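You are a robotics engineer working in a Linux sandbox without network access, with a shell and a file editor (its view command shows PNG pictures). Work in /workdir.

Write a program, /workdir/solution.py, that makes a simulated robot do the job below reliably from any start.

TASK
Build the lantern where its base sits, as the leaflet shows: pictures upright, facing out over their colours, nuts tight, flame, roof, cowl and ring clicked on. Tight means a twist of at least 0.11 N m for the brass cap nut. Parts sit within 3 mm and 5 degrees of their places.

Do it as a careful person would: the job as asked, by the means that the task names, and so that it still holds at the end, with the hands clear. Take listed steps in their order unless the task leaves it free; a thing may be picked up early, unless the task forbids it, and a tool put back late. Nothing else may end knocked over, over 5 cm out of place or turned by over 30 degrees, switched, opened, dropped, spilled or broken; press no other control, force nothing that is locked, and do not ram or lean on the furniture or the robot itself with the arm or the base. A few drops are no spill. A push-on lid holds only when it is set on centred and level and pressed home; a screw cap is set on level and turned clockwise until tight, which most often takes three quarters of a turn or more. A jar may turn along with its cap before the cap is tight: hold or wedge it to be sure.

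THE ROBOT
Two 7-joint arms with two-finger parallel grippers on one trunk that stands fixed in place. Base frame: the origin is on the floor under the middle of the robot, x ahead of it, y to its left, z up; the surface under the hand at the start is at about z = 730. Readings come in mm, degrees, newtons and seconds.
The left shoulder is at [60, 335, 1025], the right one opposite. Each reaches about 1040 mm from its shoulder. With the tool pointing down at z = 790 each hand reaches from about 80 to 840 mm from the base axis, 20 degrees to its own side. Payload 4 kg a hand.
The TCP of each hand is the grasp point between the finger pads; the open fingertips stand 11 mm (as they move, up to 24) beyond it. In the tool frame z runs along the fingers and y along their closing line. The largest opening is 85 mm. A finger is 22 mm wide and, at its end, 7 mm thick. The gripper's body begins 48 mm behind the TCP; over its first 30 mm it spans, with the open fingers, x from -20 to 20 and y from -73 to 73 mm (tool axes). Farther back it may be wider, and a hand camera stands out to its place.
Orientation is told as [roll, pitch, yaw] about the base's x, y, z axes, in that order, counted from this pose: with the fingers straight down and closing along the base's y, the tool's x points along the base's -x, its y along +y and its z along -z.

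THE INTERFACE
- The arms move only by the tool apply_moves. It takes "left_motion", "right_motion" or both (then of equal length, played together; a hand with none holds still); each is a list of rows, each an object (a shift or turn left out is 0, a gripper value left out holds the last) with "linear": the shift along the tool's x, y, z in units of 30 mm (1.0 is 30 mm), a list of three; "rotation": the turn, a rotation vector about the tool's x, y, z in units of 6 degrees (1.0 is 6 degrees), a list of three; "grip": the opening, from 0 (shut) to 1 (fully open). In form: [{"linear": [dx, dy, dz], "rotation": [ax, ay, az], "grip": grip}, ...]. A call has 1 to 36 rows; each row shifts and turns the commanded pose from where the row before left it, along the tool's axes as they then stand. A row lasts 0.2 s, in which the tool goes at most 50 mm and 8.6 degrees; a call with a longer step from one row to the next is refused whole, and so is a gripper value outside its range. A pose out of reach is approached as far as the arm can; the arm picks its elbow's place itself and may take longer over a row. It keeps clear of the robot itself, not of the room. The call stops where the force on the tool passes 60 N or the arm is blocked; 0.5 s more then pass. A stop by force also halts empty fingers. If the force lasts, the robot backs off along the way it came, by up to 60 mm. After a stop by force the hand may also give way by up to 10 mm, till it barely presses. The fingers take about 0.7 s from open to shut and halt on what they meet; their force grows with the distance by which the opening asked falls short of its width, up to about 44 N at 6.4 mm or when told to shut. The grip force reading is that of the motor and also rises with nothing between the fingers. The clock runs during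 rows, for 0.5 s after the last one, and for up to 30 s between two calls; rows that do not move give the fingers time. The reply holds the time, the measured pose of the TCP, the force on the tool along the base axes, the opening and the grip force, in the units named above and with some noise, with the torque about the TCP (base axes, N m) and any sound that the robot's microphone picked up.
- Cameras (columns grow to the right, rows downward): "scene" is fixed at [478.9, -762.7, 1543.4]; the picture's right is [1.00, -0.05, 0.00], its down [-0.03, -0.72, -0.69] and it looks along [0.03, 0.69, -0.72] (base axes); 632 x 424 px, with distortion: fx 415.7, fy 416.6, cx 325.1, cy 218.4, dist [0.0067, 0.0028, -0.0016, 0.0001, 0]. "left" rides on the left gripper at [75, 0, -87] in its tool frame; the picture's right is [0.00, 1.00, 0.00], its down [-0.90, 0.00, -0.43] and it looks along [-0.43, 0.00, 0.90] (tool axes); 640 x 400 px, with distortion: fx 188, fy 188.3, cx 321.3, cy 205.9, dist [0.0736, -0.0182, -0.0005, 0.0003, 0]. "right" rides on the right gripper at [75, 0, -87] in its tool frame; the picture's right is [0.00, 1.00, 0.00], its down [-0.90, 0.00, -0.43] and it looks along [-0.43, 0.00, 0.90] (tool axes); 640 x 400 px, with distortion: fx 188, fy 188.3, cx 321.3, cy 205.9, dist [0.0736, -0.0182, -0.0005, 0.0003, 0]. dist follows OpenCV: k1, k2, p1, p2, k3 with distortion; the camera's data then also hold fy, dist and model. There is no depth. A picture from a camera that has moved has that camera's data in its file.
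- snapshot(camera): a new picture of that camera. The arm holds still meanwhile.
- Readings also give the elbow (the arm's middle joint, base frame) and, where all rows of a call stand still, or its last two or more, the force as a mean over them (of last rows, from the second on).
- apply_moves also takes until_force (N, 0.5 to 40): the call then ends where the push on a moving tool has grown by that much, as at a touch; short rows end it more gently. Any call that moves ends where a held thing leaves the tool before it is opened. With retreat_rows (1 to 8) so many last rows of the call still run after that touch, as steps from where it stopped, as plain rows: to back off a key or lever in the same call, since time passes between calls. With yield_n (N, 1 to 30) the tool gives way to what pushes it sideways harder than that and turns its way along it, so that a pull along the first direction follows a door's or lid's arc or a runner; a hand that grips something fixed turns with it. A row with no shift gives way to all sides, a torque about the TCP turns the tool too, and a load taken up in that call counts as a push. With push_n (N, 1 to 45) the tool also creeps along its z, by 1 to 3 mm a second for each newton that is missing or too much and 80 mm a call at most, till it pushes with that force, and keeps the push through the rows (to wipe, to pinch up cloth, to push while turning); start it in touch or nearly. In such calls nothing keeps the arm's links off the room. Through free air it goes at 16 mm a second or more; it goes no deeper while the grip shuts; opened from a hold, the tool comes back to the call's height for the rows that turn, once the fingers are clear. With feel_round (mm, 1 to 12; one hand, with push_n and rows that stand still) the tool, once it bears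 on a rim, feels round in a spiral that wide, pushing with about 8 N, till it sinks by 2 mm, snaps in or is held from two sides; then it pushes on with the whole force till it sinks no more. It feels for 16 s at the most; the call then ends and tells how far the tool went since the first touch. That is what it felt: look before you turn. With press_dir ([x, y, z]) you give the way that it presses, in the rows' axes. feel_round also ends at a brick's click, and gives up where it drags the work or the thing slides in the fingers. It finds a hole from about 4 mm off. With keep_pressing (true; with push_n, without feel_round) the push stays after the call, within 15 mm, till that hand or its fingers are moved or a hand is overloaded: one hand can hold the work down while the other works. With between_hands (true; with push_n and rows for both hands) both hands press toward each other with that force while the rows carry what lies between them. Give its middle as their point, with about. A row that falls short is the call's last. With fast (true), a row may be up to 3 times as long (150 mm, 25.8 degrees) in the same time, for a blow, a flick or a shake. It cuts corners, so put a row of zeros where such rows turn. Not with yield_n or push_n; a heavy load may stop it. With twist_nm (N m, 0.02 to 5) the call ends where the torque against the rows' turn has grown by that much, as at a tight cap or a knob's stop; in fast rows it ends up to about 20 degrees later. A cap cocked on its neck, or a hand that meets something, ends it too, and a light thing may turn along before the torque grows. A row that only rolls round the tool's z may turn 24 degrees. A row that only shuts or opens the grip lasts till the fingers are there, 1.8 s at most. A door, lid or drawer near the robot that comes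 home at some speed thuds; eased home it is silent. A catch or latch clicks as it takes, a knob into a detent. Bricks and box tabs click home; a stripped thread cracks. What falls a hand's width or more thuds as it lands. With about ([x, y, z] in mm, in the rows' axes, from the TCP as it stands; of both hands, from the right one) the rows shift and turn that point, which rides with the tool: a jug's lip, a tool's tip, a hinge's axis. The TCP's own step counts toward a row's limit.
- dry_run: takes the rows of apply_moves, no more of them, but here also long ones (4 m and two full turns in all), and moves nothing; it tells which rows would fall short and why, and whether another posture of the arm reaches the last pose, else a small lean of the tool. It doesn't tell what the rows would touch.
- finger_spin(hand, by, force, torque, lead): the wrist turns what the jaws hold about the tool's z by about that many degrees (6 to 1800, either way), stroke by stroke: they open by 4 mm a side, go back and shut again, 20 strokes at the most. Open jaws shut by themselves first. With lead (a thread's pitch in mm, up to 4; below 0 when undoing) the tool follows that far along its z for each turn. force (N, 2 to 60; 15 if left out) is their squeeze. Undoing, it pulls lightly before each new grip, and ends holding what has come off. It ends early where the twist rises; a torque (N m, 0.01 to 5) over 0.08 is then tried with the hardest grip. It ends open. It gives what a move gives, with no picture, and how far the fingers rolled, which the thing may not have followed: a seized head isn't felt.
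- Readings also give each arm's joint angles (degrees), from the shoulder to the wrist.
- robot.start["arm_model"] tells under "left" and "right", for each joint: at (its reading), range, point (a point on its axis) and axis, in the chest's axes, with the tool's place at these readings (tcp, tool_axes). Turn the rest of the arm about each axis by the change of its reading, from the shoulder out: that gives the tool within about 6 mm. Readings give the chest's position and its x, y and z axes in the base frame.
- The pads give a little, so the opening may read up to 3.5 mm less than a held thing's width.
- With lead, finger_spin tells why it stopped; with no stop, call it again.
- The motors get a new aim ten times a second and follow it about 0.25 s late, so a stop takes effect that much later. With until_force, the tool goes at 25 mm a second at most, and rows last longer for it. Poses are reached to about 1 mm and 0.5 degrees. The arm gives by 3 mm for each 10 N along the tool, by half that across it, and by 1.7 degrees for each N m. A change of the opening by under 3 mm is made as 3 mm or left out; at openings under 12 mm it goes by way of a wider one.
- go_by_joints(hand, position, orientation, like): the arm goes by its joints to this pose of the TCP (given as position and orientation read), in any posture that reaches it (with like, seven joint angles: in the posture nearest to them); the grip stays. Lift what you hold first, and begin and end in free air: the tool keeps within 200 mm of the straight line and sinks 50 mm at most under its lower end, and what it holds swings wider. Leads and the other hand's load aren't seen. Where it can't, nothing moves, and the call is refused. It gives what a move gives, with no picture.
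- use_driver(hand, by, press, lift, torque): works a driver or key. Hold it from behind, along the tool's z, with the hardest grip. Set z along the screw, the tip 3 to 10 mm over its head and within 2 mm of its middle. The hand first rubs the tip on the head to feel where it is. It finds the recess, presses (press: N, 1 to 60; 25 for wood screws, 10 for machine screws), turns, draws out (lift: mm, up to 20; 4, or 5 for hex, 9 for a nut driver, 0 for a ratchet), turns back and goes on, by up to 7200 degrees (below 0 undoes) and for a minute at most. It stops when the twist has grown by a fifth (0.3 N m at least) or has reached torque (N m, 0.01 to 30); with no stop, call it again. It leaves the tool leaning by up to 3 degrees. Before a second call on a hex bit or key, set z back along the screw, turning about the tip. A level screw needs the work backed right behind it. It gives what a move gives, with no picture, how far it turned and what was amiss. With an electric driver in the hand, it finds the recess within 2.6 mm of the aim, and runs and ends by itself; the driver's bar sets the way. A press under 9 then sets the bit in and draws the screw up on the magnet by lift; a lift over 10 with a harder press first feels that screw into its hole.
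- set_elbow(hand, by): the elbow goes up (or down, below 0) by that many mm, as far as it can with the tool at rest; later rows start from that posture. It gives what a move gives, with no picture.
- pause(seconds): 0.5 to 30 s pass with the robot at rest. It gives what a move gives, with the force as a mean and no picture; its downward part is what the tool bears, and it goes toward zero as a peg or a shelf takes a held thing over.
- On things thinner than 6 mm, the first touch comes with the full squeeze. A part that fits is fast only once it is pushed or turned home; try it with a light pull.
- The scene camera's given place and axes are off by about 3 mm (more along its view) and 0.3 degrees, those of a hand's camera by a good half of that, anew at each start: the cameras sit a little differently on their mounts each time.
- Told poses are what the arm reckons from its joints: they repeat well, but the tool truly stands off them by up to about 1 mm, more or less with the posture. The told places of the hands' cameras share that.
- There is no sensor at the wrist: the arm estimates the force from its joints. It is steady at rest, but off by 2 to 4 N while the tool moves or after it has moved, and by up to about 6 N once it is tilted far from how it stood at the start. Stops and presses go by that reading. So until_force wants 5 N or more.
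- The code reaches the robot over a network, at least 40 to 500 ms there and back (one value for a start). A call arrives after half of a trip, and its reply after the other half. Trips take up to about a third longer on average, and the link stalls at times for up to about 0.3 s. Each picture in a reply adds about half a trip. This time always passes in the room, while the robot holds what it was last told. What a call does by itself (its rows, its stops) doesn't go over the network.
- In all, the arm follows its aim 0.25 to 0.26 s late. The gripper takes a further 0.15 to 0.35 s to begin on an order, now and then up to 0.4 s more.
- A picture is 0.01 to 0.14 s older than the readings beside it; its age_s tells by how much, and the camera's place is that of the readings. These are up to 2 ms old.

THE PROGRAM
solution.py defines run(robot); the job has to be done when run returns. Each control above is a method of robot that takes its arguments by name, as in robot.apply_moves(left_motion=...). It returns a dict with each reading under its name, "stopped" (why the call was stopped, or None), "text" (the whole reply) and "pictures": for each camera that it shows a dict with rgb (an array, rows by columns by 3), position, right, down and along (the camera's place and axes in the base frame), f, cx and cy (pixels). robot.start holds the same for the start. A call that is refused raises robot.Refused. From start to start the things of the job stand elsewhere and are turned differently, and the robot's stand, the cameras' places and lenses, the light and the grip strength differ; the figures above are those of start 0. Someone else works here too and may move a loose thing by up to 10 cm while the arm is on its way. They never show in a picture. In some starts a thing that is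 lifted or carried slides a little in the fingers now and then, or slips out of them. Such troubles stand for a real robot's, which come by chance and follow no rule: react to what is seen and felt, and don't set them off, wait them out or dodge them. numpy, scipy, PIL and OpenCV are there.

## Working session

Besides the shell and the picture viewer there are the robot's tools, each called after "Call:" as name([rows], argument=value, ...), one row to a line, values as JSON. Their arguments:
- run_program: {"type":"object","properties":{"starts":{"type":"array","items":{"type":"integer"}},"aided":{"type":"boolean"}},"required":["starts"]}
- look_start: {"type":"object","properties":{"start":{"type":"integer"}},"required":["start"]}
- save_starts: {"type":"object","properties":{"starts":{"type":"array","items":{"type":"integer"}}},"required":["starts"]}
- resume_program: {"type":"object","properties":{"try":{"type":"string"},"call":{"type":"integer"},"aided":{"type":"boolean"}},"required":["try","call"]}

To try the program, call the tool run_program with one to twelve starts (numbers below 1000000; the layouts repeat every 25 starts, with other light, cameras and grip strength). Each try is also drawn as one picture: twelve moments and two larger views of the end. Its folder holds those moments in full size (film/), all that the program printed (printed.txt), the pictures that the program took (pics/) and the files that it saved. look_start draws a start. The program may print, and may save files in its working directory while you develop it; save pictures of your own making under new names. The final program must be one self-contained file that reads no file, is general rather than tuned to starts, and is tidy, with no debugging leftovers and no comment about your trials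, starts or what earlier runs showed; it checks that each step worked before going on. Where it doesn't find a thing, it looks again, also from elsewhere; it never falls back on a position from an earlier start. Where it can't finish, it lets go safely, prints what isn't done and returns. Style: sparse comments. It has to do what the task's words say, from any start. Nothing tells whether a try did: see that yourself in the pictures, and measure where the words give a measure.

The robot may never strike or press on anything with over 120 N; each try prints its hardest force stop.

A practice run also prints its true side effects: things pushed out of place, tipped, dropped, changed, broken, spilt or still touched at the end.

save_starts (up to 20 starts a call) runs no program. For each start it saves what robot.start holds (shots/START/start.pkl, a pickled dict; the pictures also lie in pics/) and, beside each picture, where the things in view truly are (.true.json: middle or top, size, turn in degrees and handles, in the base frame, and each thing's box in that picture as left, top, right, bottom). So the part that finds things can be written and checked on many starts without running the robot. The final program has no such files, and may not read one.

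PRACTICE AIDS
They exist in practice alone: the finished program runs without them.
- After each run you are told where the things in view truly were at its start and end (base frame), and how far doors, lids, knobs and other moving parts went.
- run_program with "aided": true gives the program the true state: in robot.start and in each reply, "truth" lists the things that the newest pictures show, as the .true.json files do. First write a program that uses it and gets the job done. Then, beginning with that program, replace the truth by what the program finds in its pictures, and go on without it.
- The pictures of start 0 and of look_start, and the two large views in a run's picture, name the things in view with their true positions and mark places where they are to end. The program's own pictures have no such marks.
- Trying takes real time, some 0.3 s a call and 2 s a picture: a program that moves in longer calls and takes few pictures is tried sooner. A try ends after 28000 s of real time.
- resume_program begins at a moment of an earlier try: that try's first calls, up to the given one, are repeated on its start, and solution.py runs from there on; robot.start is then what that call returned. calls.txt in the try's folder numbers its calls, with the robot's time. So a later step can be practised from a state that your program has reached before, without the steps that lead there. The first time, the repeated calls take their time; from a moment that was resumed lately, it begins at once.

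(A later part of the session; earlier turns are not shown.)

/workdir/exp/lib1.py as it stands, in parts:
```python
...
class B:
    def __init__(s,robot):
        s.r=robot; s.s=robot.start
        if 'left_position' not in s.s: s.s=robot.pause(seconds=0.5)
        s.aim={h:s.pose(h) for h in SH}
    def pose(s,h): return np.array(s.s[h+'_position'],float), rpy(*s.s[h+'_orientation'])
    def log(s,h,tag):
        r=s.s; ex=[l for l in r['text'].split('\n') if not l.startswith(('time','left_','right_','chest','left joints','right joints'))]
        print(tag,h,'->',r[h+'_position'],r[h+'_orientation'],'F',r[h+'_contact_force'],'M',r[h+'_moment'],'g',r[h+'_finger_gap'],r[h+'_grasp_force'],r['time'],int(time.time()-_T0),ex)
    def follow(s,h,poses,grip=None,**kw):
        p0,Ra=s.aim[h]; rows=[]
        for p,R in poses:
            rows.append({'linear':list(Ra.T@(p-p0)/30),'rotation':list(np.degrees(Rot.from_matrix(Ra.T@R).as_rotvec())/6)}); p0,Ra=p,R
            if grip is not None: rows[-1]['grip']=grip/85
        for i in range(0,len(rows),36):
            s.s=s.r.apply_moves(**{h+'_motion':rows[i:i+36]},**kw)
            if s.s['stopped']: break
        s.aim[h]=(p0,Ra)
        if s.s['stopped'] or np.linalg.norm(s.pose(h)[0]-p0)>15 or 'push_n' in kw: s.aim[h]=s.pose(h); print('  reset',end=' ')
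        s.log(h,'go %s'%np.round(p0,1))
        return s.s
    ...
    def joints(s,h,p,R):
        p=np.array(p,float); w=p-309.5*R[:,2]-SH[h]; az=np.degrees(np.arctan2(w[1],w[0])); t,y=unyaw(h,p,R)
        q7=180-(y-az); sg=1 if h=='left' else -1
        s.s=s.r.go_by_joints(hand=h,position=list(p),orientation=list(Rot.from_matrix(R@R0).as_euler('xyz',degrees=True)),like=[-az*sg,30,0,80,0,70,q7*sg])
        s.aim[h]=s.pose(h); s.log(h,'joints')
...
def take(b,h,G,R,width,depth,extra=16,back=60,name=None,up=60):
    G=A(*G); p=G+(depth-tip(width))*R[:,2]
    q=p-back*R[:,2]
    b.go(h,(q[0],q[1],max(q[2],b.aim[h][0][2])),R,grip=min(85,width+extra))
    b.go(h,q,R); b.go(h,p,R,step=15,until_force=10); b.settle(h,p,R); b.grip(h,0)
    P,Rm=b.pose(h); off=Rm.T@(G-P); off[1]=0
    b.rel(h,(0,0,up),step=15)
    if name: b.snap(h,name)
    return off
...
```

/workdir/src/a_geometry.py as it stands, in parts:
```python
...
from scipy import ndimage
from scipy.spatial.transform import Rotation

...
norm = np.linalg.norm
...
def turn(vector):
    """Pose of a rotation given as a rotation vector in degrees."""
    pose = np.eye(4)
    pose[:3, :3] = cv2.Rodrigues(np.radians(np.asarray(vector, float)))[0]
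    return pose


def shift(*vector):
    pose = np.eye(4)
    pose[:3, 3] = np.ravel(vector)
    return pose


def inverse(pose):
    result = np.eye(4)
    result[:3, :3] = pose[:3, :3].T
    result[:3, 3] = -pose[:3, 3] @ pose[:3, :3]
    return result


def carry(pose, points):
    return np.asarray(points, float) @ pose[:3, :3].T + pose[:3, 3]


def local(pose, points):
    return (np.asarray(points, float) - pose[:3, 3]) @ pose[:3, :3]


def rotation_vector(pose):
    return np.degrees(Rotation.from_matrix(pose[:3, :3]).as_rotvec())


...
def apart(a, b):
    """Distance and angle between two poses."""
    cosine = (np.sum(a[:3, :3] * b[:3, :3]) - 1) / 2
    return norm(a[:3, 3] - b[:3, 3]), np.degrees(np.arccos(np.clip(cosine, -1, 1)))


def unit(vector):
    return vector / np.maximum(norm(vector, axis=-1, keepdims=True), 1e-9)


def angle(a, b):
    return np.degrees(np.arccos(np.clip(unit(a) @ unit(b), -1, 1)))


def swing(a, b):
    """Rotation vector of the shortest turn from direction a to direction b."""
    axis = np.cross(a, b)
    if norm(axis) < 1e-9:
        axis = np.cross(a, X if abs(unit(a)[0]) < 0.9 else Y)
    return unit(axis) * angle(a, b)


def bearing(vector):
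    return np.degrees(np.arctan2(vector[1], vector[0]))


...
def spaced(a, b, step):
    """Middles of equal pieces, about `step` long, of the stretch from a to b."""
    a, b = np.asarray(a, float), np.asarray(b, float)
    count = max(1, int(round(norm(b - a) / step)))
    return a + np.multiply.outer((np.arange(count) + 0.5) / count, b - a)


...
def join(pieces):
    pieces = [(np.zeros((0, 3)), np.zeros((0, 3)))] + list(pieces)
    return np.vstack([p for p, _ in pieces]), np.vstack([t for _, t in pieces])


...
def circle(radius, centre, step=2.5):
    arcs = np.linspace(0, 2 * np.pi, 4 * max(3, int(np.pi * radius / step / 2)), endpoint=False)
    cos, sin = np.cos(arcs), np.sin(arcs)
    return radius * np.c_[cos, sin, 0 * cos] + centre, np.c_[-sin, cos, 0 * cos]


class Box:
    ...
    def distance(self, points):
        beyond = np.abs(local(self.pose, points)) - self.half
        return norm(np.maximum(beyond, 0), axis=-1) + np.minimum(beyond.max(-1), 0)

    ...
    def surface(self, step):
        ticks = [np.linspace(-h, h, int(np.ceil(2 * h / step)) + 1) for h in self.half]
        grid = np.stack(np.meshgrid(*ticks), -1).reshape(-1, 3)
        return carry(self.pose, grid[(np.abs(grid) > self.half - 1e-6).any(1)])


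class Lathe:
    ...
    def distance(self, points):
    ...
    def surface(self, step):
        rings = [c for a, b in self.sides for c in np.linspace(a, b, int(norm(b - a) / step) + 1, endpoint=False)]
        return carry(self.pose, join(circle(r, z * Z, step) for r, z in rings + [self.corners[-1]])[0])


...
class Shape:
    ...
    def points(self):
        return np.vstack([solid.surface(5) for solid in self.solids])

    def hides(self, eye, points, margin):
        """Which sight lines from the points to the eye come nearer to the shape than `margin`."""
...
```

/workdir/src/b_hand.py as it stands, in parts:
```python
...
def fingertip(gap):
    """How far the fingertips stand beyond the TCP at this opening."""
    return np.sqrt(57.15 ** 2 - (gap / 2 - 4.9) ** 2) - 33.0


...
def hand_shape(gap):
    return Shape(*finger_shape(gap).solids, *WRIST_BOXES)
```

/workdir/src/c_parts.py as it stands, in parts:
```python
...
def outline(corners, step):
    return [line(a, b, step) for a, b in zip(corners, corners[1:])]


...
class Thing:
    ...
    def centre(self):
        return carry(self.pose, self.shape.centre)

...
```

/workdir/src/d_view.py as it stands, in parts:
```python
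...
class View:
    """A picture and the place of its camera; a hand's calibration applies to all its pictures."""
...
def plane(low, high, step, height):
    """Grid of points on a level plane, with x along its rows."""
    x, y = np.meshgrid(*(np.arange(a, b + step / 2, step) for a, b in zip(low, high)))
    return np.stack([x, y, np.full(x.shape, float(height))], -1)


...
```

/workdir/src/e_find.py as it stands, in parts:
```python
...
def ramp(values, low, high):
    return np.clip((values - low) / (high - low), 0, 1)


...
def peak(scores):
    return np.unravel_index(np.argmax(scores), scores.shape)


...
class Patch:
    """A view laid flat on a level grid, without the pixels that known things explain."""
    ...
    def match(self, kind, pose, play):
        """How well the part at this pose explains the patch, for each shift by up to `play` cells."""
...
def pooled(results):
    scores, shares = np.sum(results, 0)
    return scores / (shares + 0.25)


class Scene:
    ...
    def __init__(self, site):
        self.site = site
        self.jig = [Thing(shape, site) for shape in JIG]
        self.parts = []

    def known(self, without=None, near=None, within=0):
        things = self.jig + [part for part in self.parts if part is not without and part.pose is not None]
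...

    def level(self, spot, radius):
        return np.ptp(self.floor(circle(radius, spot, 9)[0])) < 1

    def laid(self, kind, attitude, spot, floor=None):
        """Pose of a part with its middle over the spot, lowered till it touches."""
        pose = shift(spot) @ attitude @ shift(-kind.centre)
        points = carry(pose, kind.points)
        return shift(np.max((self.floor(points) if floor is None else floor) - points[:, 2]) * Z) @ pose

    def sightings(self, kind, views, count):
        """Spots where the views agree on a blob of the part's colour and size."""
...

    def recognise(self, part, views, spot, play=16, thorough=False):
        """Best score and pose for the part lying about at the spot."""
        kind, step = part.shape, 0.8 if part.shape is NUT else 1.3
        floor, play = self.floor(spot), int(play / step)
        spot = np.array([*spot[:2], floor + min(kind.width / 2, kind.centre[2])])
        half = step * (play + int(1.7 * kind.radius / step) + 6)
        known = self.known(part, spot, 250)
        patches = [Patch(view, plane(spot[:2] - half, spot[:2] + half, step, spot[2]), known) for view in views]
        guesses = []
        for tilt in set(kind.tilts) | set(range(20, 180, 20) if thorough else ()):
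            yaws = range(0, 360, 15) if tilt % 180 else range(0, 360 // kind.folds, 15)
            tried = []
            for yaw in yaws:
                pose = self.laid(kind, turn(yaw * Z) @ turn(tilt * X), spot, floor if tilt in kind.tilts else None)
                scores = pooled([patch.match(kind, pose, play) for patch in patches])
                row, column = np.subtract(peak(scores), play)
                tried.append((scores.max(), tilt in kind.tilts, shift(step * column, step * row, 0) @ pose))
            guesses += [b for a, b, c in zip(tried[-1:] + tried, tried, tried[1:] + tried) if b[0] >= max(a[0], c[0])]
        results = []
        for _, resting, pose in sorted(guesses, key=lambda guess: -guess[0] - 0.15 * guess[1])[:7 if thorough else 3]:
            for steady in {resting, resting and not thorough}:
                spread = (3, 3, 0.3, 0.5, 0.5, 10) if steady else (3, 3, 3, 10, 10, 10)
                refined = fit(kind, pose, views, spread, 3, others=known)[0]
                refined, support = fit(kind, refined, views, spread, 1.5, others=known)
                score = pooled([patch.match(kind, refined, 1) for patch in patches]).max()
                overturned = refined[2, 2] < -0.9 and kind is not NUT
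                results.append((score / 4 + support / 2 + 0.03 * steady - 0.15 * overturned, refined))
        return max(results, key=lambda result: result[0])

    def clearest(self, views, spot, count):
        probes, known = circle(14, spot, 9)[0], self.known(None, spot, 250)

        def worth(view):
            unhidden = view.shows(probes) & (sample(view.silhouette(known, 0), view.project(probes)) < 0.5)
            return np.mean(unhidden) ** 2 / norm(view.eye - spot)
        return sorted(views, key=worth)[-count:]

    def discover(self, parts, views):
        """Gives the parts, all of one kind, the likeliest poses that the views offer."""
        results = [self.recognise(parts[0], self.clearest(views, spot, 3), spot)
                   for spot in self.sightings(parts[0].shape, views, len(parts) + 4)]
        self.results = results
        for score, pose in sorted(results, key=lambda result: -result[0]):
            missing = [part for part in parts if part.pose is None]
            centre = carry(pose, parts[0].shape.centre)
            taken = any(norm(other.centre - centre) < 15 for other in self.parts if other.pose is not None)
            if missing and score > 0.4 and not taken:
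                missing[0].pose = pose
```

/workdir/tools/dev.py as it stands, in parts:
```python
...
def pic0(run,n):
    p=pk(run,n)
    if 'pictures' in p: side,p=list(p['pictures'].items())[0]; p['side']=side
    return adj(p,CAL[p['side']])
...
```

View /tmp/m.png

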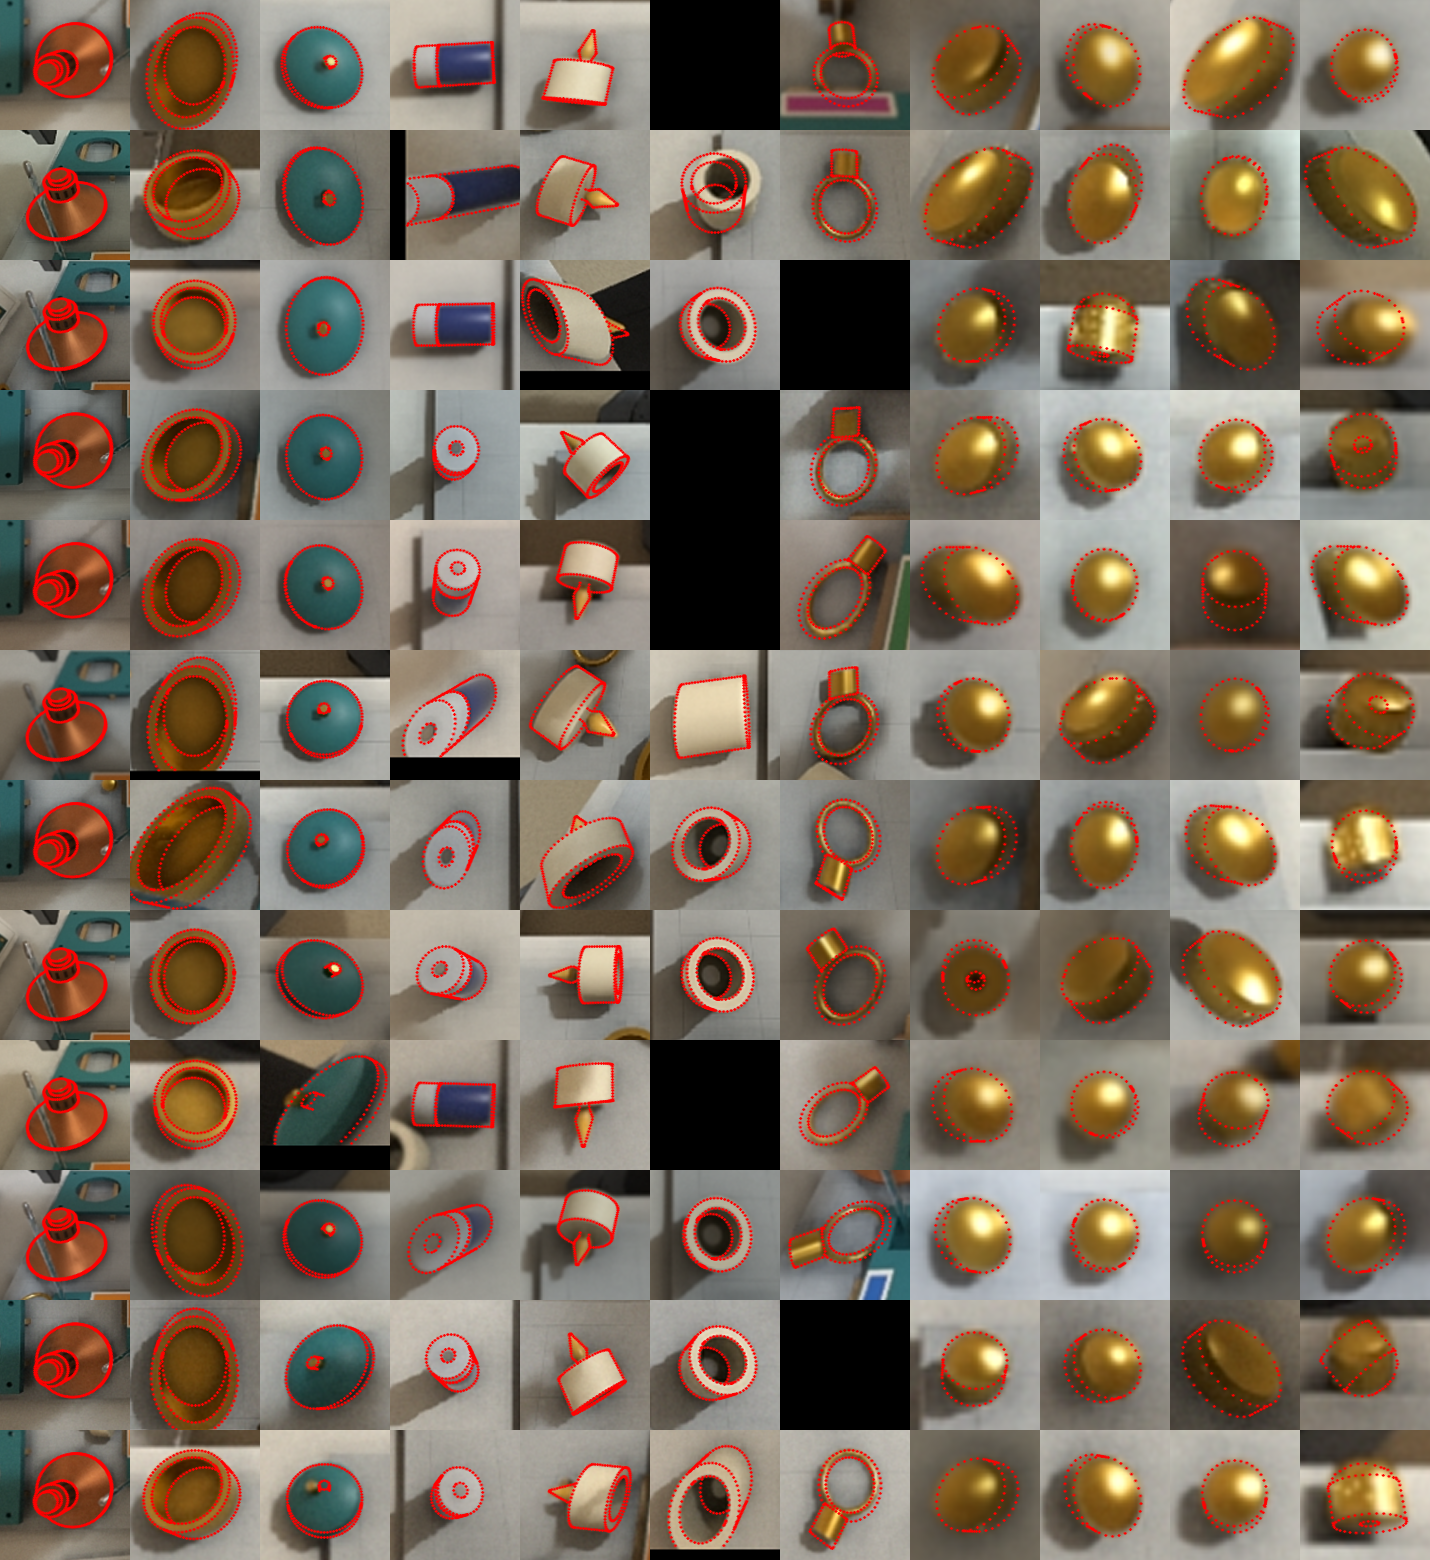

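```bash
cd /workdir && grep -h -o "'[^']*\(left the\|reach\|blocked\|heard\)[^']*'\|\"[^\"]*\(left the\|reach\|blocked\|heard\)[^\"]*\"" runs/00[789]*/log.txt | sed 's/[0-9]\+/N/g' | sort | uniq -c | cut -c1-420; python3 - <<'E'
s=open('/workdir/src/e_find.py').read()
a=s.index('    def recognise'); b=s.index('    def clearest')
s=s[:a]+'''    def recognise(self, part, views, spot, play=16, thorough=False):
        """Best score and pose for the part lying about at the spot; if thorough, it may lean on something."""
        kind, step = part.shape, 0.8 if part.shape is NUT else 1.3
        floors, play = set(self.floor(circle(kind.radius + 3, spot)[0])), int(play / step)
        spot = np.array([*spot[:2], self.floor(spot) + min(kind.width / 2, kind.centre[2])])
        half = step * (play + int(1.7 * kind.radius / step) + 6)
        known = self.known(part, spot, 250)
        patches = [Patch(view, plane(spot[:2] - half, spot[:2] + half, step, spot[2]), known) for view in views]
        stances = list(itertools.product(kind.tilts, floors)) + [(tilt, None) for tilt in range(22, 170, 22) if thorough]
        guesses = []
        for tilt, floor in stances:
            tried = []
            for yaw in range(0, 360 if tilt % 180 else 360 // kind.folds, 15 if floor else 24):
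                pose = self.laid(kind, turn(yaw * Z) @ turn(tilt * X), spot, floor)
                scores = pooled([patch.match(kind, pose, play) for patch in patches])
                row, column = np.subtract(peak(scores), play)
                tried.append((scores.max(), bool(floor), shift(step * column, step * row, 0) @ pose))
            guesses += [b for a, b, c in zip(tried[-1:] + tried, tried, tried[1:] + tried) if b[0] >= max(a[0], c[0])]
        results = []
        for _, resting, pose in sorted(guesses, key=lambda guess: -guess[0] - 0.15 * guess[1])[:10 if thorough else 4]:
            for steady in {resting, len(floors) == 1 and not thorough}:
                spread = (3, 3, 0.4, 0.7, 0.7, 10) if steady else (3, 3, 3, 10, 10, 10)
                refined = pose
                for reach in (3, 1.5) if steady else (4, 3, 1.5):
                    refined, support = fit(kind, refined, views, spread, reach, others=known)
                score = pooled([patch.match(kind, refined, 1) for patch in patches]).max()
                overturned = refined[2, 2] < -0.7 and kind in (CUP, BODY)
                results.append((score / 4 + support / 2 + 0.03 * steady - 0.15 * overturned, refined))
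        return max(results, key=lambda result: result[0])

'''+s[b:]
a=s.index('    def discover')
s=s[:a]+'''    def discover(self, parts, views):
        """Gives the parts, all of one kind and unplaced, the likeliest poses that the views offer."""
        kind, results = parts[0].shape, []

        def free(spot, poses):
            return all(norm((carry(pose, kind.centre) - spot)[:2]) > kind.radius + 3 for pose in poses)

        for spot in self.sightings(kind, views, len(parts) + 7):
            certain = [pose for score, pose in results if score > 0.6]
            if len(certain) < len(parts) and free(spot, certain):
                results.append(self.recognise(parts[0], self.clearest(views, spot, 3), spot))
        chosen = []
        for score, pose in sorted(results, key=lambda result: -result[0]):
            if score > 0.42 and free(carry(pose, kind.centre), chosen):
                chosen.append(pose)
        for part, pose in zip(parts, chosen):
            part.pose = pose
'''
a=s.index('    def level'); b=s.index('    def laid')
s=s[:a]+s[b:]
open('/workdir/src/e_find.py','w').write(s)
E
cat > src/f_arm.py <<'E'


# ---------------------------------------------------------------- an arm

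UPPER_ARM, FOREARM, WRIST = 420.8, 314.4, 309.5


class Mishap(Exception):
    """A step went wrong in a way that another try may mend."""


class Slipped(Mishap):
    pass


def tool_pose(position, yaw, lean=0):
    """Fingers down with the camera looking along `yaw`; a positive lean brings the camera on top."""
    return shift(position) @ turn(yaw * Z) @ turn(lean * Y) @ DOWN


def raised(pose, height):
    return shift(height * Z) @ pose


def straight(a, b, step=48.0, arc=8.4):
    """Poses from a, left out, to b."""
    count = max(1, int(np.ceil(np.divide(apart(a, b), (step, arc)).max())))
    move, spin = b[:3, 3] - a[:3, 3], rotation_vector(inverse(a) @ b)
    return [shift(move * k / count) @ a @ turn(spin * k / count) for k in range(1, count + 1)]


class Arm:
    def __init__(self, robot, side):
        self.robot, self.side, self.reply = robot, side, robot.start
        in_chest = self.reply['arm_model'][side]['point'][1]
        self.shoulder = np.dot(in_chest, self.reply['chest axes']) + self.reply['chest position']
        self.sign = np.sign(in_chest[1])
        self.bias, self.mount, self.grey = np.zeros(3), np.eye(4), np.zeros(3)
        self.aim = self.pose
        self.part = self.hold = None

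    @property
    def pose(self):
        pose = shift(self.reply[self.side + '_position'] + self.bias)
        pose[:3, :3] = Rotation.from_euler('xyz', self.reply[self.side + '_orientation'], degrees=True).as_matrix()
        return pose @ DOWN

    @property
    def gap(self):
        return float(np.clip(self.reply[self.side + '_finger_gap'], 0, FULL_GAP))

    @property
    def hand(self):
        return Thing(hand_shape(round(self.gap)), self.pose)

    @property
    def rest(self):
        return tool_pose(self.shoulder + (360, 110 * self.sign, -25), 180, 10)

    def wrist(self, pose):
        return pose[:3, 3] - WRIST * pose[:3, 2]

    def posture(self, pose):
        """Stretch of the arm, bend of the wrist and roll of the hand, with the elbow up."""
        way = self.wrist(pose) - self.shoulder
        stretch, along = norm(way), unit(way)
        share = min((UPPER_ARM ** 2 - FOREARM ** 2 + stretch ** 2) / (2 * stretch), UPPER_ARM)
        elbow = share * along + np.sqrt(UPPER_ARM ** 2 - share ** 2) * unit(Z - along * along[2])
        forearm = unit(way - elbow) @ pose[:3, :3]
        return stretch, np.degrees(np.arccos(forearm[2])), bearing(forearm)

    def strain(self, pose):
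        """Small in mid-range, 1 at the limit of the arm's joints."""
        return np.max(np.abs(np.subtract(self.posture(pose), (514, 66, 0))) / (214, 45, 156)) ** 8

    def eased(self, pose):
        """The pose, leaning towards the shoulder as far as it must to be in reach."""
        for _ in range(25):
            stretch, bend, _ = self.posture(pose)
            if stretch < 729 and bend < 112:
                break
            pose = pose @ turn(2 * unit(swing(Z, local(pose, 2 * pose[:3, 3] - self.shoulder))))
        return pose

    def sweep(self, a, b):
        """Poses from a, left out, to b, rolling the way that the wrist can."""
        ends = []
        for pose in a, b:
            lean = swing(-Z, pose[:3, 2])
            yaw = bearing(-(turn(-lean) @ pose)[:3, 0])
            expected = self.posture(pose)[2] + bearing(self.wrist(pose) - self.shoulder) + 180
            ends.append(np.r_[pose[:3, 3], lean, expected + (yaw - expected + 180) % 360 - 180])
        change = ends[1] - ends[0]
        count = int(max(norm(change[:3]) / 45, (norm(change[3:6]) + abs(change[6])) / 8.3)) + 1
        return [self.eased(shift(v[:3]) @ turn(v[3:6]) @ turn(v[6] * Z) @ DOWN)
                for v in np.linspace(*ends, count + 1)[1:]]

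    def call(self, control, **arguments):
        try:
            self.reply = getattr(self.robot, control)(**arguments)
        except self.robot.Refused as refusal:
            raise Mishap(f'the robot refused a move: {refusal}')
        stopped = self.reply['stopped'] or ''
        if stopped or 'push_n' in arguments or control != 'apply_moves':
            self.aim = self.pose
        if self.part:
            self.part.pose = self.pose @ self.hold
            if 'left the tool' in stopped or self.gap < 0.5 * self.part.shape.width:
                part, self.part = self.part, None
                raise Slipped(f'the {part.name} slipped out')
        return stopped

    def send(self, rows, **options):
        return self.call('apply_moves', **{self.side + '_motion': rows}, **options)

    def follow(self, poses, gap=None, step=48.0, arc=8.4, **options):
        """Moves through the poses; tells whether one of the options stopped it early."""
        path = [self.aim]
        for pose in poses:
            path += straight(path[-1], pose, step, arc)
        for first in range(0, len(path) - 1, 36):
            piece = path[first:first + 37]
            rows = [{'linear': list(local(a, b[:3, 3]) / 30), 'rotation': list(rotation_vector(inverse(a) @ b) / 6)}
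                    for a, b in zip(piece, piece[1:])]
            if gap is not None:
                rows[0]['grip'] = min(gap / FULL_GAP, 1.0)
            stopped = self.send(rows, **options)
            if stopped and ('until_force' in options or 'twist_nm' in options):
                return True
            if stopped or apart(self.pose, piece[-1]) > (12, 0) or apart(self.pose, piece[-1])[1] > 8:
                self.aim = self.pose
                raise Mishap(f'the {self.side} arm was held up')
            self.aim = piece[-1]
        return False

    def settle(self, pose, point=(0, 0, 20), within=0.3):
        """Corrects the hand till a point that rides with it is where this pose would have it."""
        for _ in range(4):
            if norm(carry(self.pose, point) - carry(pose, point)) < within and apart(self.pose, pose)[1] < 0.4:
                break
            self.aim = self.pose
            self.follow([pose, pose])
        self.aim = pose

    def feel(self, pose, step, force=7):
        """Goes straight to the pose unless something bears against the hand; tells whether it got there."""
        while True:
            before = self.pose
            if not self.follow([pose], step=step, until_force=force):
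                return True
            if apart(before, self.pose)[0] < 1.2:
                return False
            step = min(step, 1.5) if apart(self.pose, pose)[0] < 30 else step

    def press(self, force, rows=5, **options):
        self.send([{}] * rows, push_n=force, press_dir=list(-self.pose[2, :3]), **options)

    def set_gap(self, gap):
        self.send([{'grip': min(gap / FULL_GAP, 1.0)}])

    def heard(self, sound):
        return any('heard' in row and sound in row for row in self.reply['text'].splitlines())

    def unfold(self, pose):
        """Goes to the pose with the elbow up, the posture that all plans count on."""
        heading, roll = bearing(self.wrist(pose) - self.shoulder), self.posture(pose)[2]
        self.call('go_by_joints', hand=self.side, position=list(pose[:3, 3] - self.bias),
                  orientation=list(Rotation.from_matrix((pose @ DOWN)[:3, :3]).as_euler('xyz', degrees=True)),
                  like=[-heading * self.sign, 30, 0, 80, 0, 70, -roll * self.sign])

    def look(self):
        return View(self.robot.snapshot(camera=self.side)['pictures'][self.side], self)
E
cat > src/g_plan.py <<'E'


# ---------------------------------------------------------------- planning

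ROOMY = 14.0
BOARD_RIM = join(outline([(x, y, BOARD) for x, y in [BOARD_LOW, (BOARD_LOW[0], BOARD_HIGH[1]), BOARD_HIGH,
                                                     (BOARD_HIGH[0], BOARD_LOW[1]), BOARD_LOW]], 5))[0]
LEAFLET_ZONE = carry(turn(-68 * Y), plane((0, -400), (320, 400), 16, 0).reshape(-1, 3)) + TABLE * Z


class Space:
    """Tells how much room a shape has among things."""

    def __init__(self, scene, things):
        self.scene, self.things = scene, things
        self.points = np.vstack([carry(thing.pose, thing.shape.points) for thing in things]
                                + [carry(scene.site, BOARD_RIM), carry(scene.site, LEAFLET_ZONE + scene.depth * X)])

    def room(self, shape, pose, over_floor=0):
        points = local(pose, self.points)
        near = points[(np.abs(points - shape.centre) < shape.corners.max(0) - shape.centre + 25).all(1)]
        corners = carry(pose, shape.corners)
        return min(shape.distance(near).min() if len(near) else 25, 25,
                   np.min(corners[:, 2] - self.scene.floor(corners)) + over_floor)

    def passage(self, gap, poses):
        """Least room for a hand at these poses; its fingertips may come close to the floor."""
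        least = np.inf
        for pose in poses:
            least = min(least, self.room(hand_shape(round(gap)), pose, 5))
            if least < 1:
                break
        return least

    def route(self, arm, goal, gap):
        """A path that rises, crosses and sinks to the goal with room to spare."""
        riders = [(hand_shape(round(g)), np.eye(4)) for g in {round(arm.gap), round(gap)}]
        riders += [(arm.part.shape, arm.hold)] if arm.part else []

        def least_room(start, poses, enough):
            least = np.inf
            for a, b in zip([start] + poses, poses):
                for pose in straight(a, b, 16):
                    least = min([least] + [self.room(shape, pose @ at) for shape, at in riders])
                    if least < enough:
                        return least
            return least

        start, best = arm.aim, (0.5, None)
        heights = np.array([start[2, 3], goal[2, 3]])
        for pull, extra in itertools.product((0, 120), (None, 0, 25, 50, 80, 110, 150, 190, 240)):
            lifts = (0, 0) if extra is None else heights.max() + extra - heights
            first, last = (arm.eased(raised(pose, lift)) for pose, lift in zip((start, goal), lifts))
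            across = arm.sweep(first, last)
            if pull:
                middle = shift(-pull * X) @ across[len(across) // 2]
                across = arm.sweep(first, middle) + arm.sweep(middle, last)
            room = least_room(first, across, best[0])
            if room > best[0] and min(least_room(start, [first], 0), least_room(goal, [last], 0)) > 0:
                best = room, [first] * bool(lifts[0]) + across + [goal]
                if room >= ROOMY:
                    break
        if best[1] is None:
            raise Mishap(f'the {arm.side} hand has no clear way')
        return best[1]

    def viewpoint(self, arm, targets, distance, slant, unlike=(), allowed=lambda pose: True):
        """A pose from which the hand's camera sees the targets, at about this slant and unlike other sight lines."""
        middle, options = np.mean(targets, 0), []
        for yaw, lean, inward, far in itertools.product(range(0, 360, 30), (-20, 0, 20, 40, 60, 75), (2, 22), (1, 1.3, 1.7)):
            pose = tool_pose(0 * Z, yaw, lean)
            sight = carry(pose @ turn(-inward * Y), Z)
            eye = middle - far * distance * sight
            pose = shift(eye - carry(pose, CAMERA_AT)) @ pose
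            if arm.strain(pose) < 1 and allowed(pose):
                cost = arm.strain(pose) + 3 * far + abs(angle(sight, -Z) - slant) / 20 + apart(arm.aim, pose)[1] / 120
                cost += sum(3 * (sight @ unit(other)) ** 4 for other in unlike)
                options.append((cost, pose, eye))
        best = np.inf, None
        for cost, pose, eye in sorted(options, key=lambda option: option[0]):
            if cost < best[0] and self.room(hand_shape(FULL_GAP), pose) > ROOMY + 4:
                cost += 8 * np.any([thing.hides(eye, targets, 0) for thing in self.things], 0).mean()
                best = min(best, (cost, pose), key=lambda option: option[0])
        return best[1]


@functools.lru_cache(None)
def grips(kind, spin, pitch):
    """Tool pose at the middle of the part's span, with shifts of it, their worth and how low the fingers reach."""
    attitude = shift(np.mean(kind.span) * Z + kind.aside * Y) @ turn(spin * Z) @ turn(pitch * Y) @ DOWN
    across, depth, _ = plane((-21, -15), (21, 27), 1, 0).reshape(-1, 3).T[..., None]
    axis, tip = attitude[2, :3], fingertip(kind.width)
    x, _, z = np.outer(axis, spaced(*kind.span, 1) - np.mean(kind.span))
    margins = np.minimum(11 - np.abs(x - across), 16 - np.abs(depth - z - 16))
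    worth = np.sum(0.8 * ramp(margins, 0, 4) + 0.2 * ramp(margins, 4, 11), 1)
    order = np.argsort(-worth)[:np.sum(worth > 3)]
    across, depth, worth = across[order], depth[order], worth[order]
    x, y, z = local(attitude, kind.points).T
    beside = np.abs(np.abs(y) - kind.width / 2 - 12.2) < 10
    fouled = ((np.abs(x[beside] - across) < 13) & (z[beside] < depth + 2)).any(1)
    fouled |= ((np.abs(x - across) < 20) & (z < depth - tip - 44)).any(1)
    lowest = np.mean(kind.span) + across * axis[0] - 11 * abs(axis[0]) + depth * axis[2]
    return attitude, np.c_[across, 0 * across, depth - tip][~fouled], worth[~fouled], lowest[~fouled, 0]


def repeats(kind):
    return [turn(360 / kind.folds * k * Z) for k in range(kind.folds)]


def cramp(room):
    return np.inf if room < 1 else (max(6 - room, 0) / 3) ** 2


def backed(pose, distance):
    return pose @ shift(-distance * Z)


class Transfer:
    """One way to take a part and bring it to a goal."""

    def __init__(self, arm, grip, cost):
        self.arm, self.grip, self.cost = arm, grip, cost
        self.opening = self.goal = None


def possible_grips(scene, arms, kind, pose, sunk):
    tip = fingertip(kind.width)
    tips = np.array(list(itertools.product((-11, 11), np.outer((-1, 1), kind.width / 2 + np.array([0, 13])).flat, [tip])))
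    level = bearing(np.cross(Z, pose[2, :3])) - 90 if abs(pose[2, 2]) < 0.99 and kind.round else 0
    starts = repeats(kind) if kind.aside else [turn(level * Z * (kind.folds == 24))]
    for start, spin, pitch in itertools.product(starts, kind.spins, PITCHES):
        if abs((pose @ start @ turn(spin * Z))[2, 1]) > 0.55 or (pose @ start @ tool_pose(0 * Z, spin, pitch))[2, 2] > -0.4:
            continue
        attitude, shifts, worth, lowest = grips(kind, spin * (kind.folds < 24), pitch)
        attitude = start @ turn(spin * Z * (kind.folds == 24)) @ attitude
        able = [arm for arm in arms if arm.strain(backed(pose @ attitude, tip)) < 1.2]
        if able:
            corners = carry(pose @ attitude, shifts[:, None] + tips)
            fits = (corners[..., 2] > scene.floor(corners, 2) + 1.4).all(1) & (lowest > sunk + 1.4)
            for index, arm in itertools.product(np.flatnonzero(fits)[:1], able):
                grip = attitude @ shift(shifts[index])
                tool = pose @ grip
                strain = max(arm.strain(p) for p in (tool, backed(tool, 25), raised(tool, 25)))
                if strain < 1:
                    cost = 12 / worth[index] + (angle(tool[:3, 2], -Z) / 60) ** 2 + strain + 3 * tool[2, 1] ** 2
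                    yield Transfer(arm, grip, cost + max(-arm.sign * arm.wrist(tool)[1], 0) / 150)


PITCHES = (0,) + tuple(sign * pitch for pitch in (10, 20, 30, 45, 60, 75, 90, 105, 120, 135, 150, 165) for sign in (-1, 1))


def plan_transfer(arms, part, goals, start_space, goal_space, sunk=0, entry=0):
    """The easiest transfer of the part to one of the goals, lowered by `entry` to end `sunk` deep; or None."""
    kind, best = part.shape, None
    for transfer in sorted(possible_grips(start_space.scene, arms, kind, part.pose, sunk), key=lambda t: t.cost):
        arm, tool, bound = transfer.arm, part.pose @ transfer.grip, best.cost if best else 12
        if transfer.cost >= bound:
            break
        ends = []
        for goal in goals:
            end = goal @ transfer.grip
            strain = max(arm.strain(p) for p in (end, backed(end, 25), raised(end, entry + 15))) if end[2, 2] < 0.3 else 1
            if strain < 1:
                cost = strain + (angle(end[:3, 2], -Z) / 60) ** 2 + max(-arm.sign * arm.wrist(end)[1], 0) / 150
                ends.append((cost + abs(arm.posture(end)[2] - arm.posture(tool)[2]) / 500, goal))
        if not ends or transfer.cost + min(cost for cost, _ in ends) >= bound:
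            continue
        way = [tool] + [arm.eased(pose) for d in (15, 30, 50) for pose in (backed(tool, d), raised(tool, d))]
        cramped, transfer.opening = min((cramp(start_space.passage(kind.width + spare, way)) + cost, kind.width + spare)
                                        for spare, cost in [(18, 0), (9, 0.5)])
        transfer.cost, base_cost = bound, transfer.cost + cramped
        for cost, goal in sorted(ends, key=lambda option: option[0]):
            if base_cost + cost < transfer.cost:
                end = goal @ transfer.grip
                way = [end, backed(end, 15), backed(end, 35)] + [raised(end, d) for d in range(10, int(entry) + 30, 15)]
                cost += base_cost + cramp(goal_space.passage(kind.width + 10, way)) / 4
                if cost < transfer.cost:
                    transfer.cost, transfer.goal, best = cost, goal, transfer
    return best


def free_spots(space, near):
    """A few open places on the board, the handiest first."""
    grid = carry(space.scene.site, plane(BOARD_LOW + 50, (20, BOARD_HIGH[1] - 50), 10, BOARD).reshape(-1, 3))
    room = cKDTree(space.points[:, :2]).query(grid[:, :2])[0]
    spots = []
    for index in np.argsort(norm(grid - near, axis=1) / 15 - np.minimum(room, 75)):
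        if len(spots) < 3 and room[index] > 40 and all(norm(grid[index] - spot) > 70 for spot in spots):
            spots.append(grid[index])
    return spots


def plan_detour(arms, part, space, later):
    """A transfer to an open place, upright if that can be had, from where the part is easier to take."""
    kind, spots = part.shape, free_spots(later, part.centre)
    for tilt in kind.tilts[1:2] if kind is RING else kind.tilts[:2]:
        for spot in spots:
            level = turn((90 - bearing(part.pose[2, :3])) * Z) if kind.folds == 24 else np.eye(4)
            goals = [space.scene.laid(kind, turn(yaw * Z) @ turn(tilt * X) @ roll @ level, spot)
                     for yaw in range(0, 360, 30) for roll in (repeats(kind)[::1 + kind.folds // 24] if tilt else [level])]
            transfer = plan_transfer(arms, part, goals, space, space, sunk=-99 if tilt else 0)
            if transfer:
                return transfer
    return None
E
python3 - <<'E'
s=open('/workdir/src/a_geometry.py').read()
s=s.replace("from scipy.spatial.transform","from scipy.spatial import cKDTree\nfrom scipy.spatial.transform")
s=s.replace("solid.surface(5) for solid","solid.surface(5 if self.radius < 150 else 14) for solid")
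open('/workdir/src/a_geometry.py','w').write(s)
s=open('/workdir/src/e_find.py').read()
s=s.replace("        self.parts = []\n","        self.parts = []\n        self.depth = BOARD_HIGH[0] + 10\n")
open('/workdir/src/e_find.py','w').write(s)
E
```

```text
      2 'heard: thud'
      1 'heard: thud, thud'
      1 'left hand out of reach, approached as far as the arm can: row N (row N: joint N at its end (N is at the shoulder); short by N.N mm and N.N degrees)'
      1 'stopped in row N (right hand): the arm was blocked (hand on something outside); the commanded pose is now the measured one'
      2 'stopped in row N (right hand): the held thing left the tool; the commanded pose is now the measured one'
```

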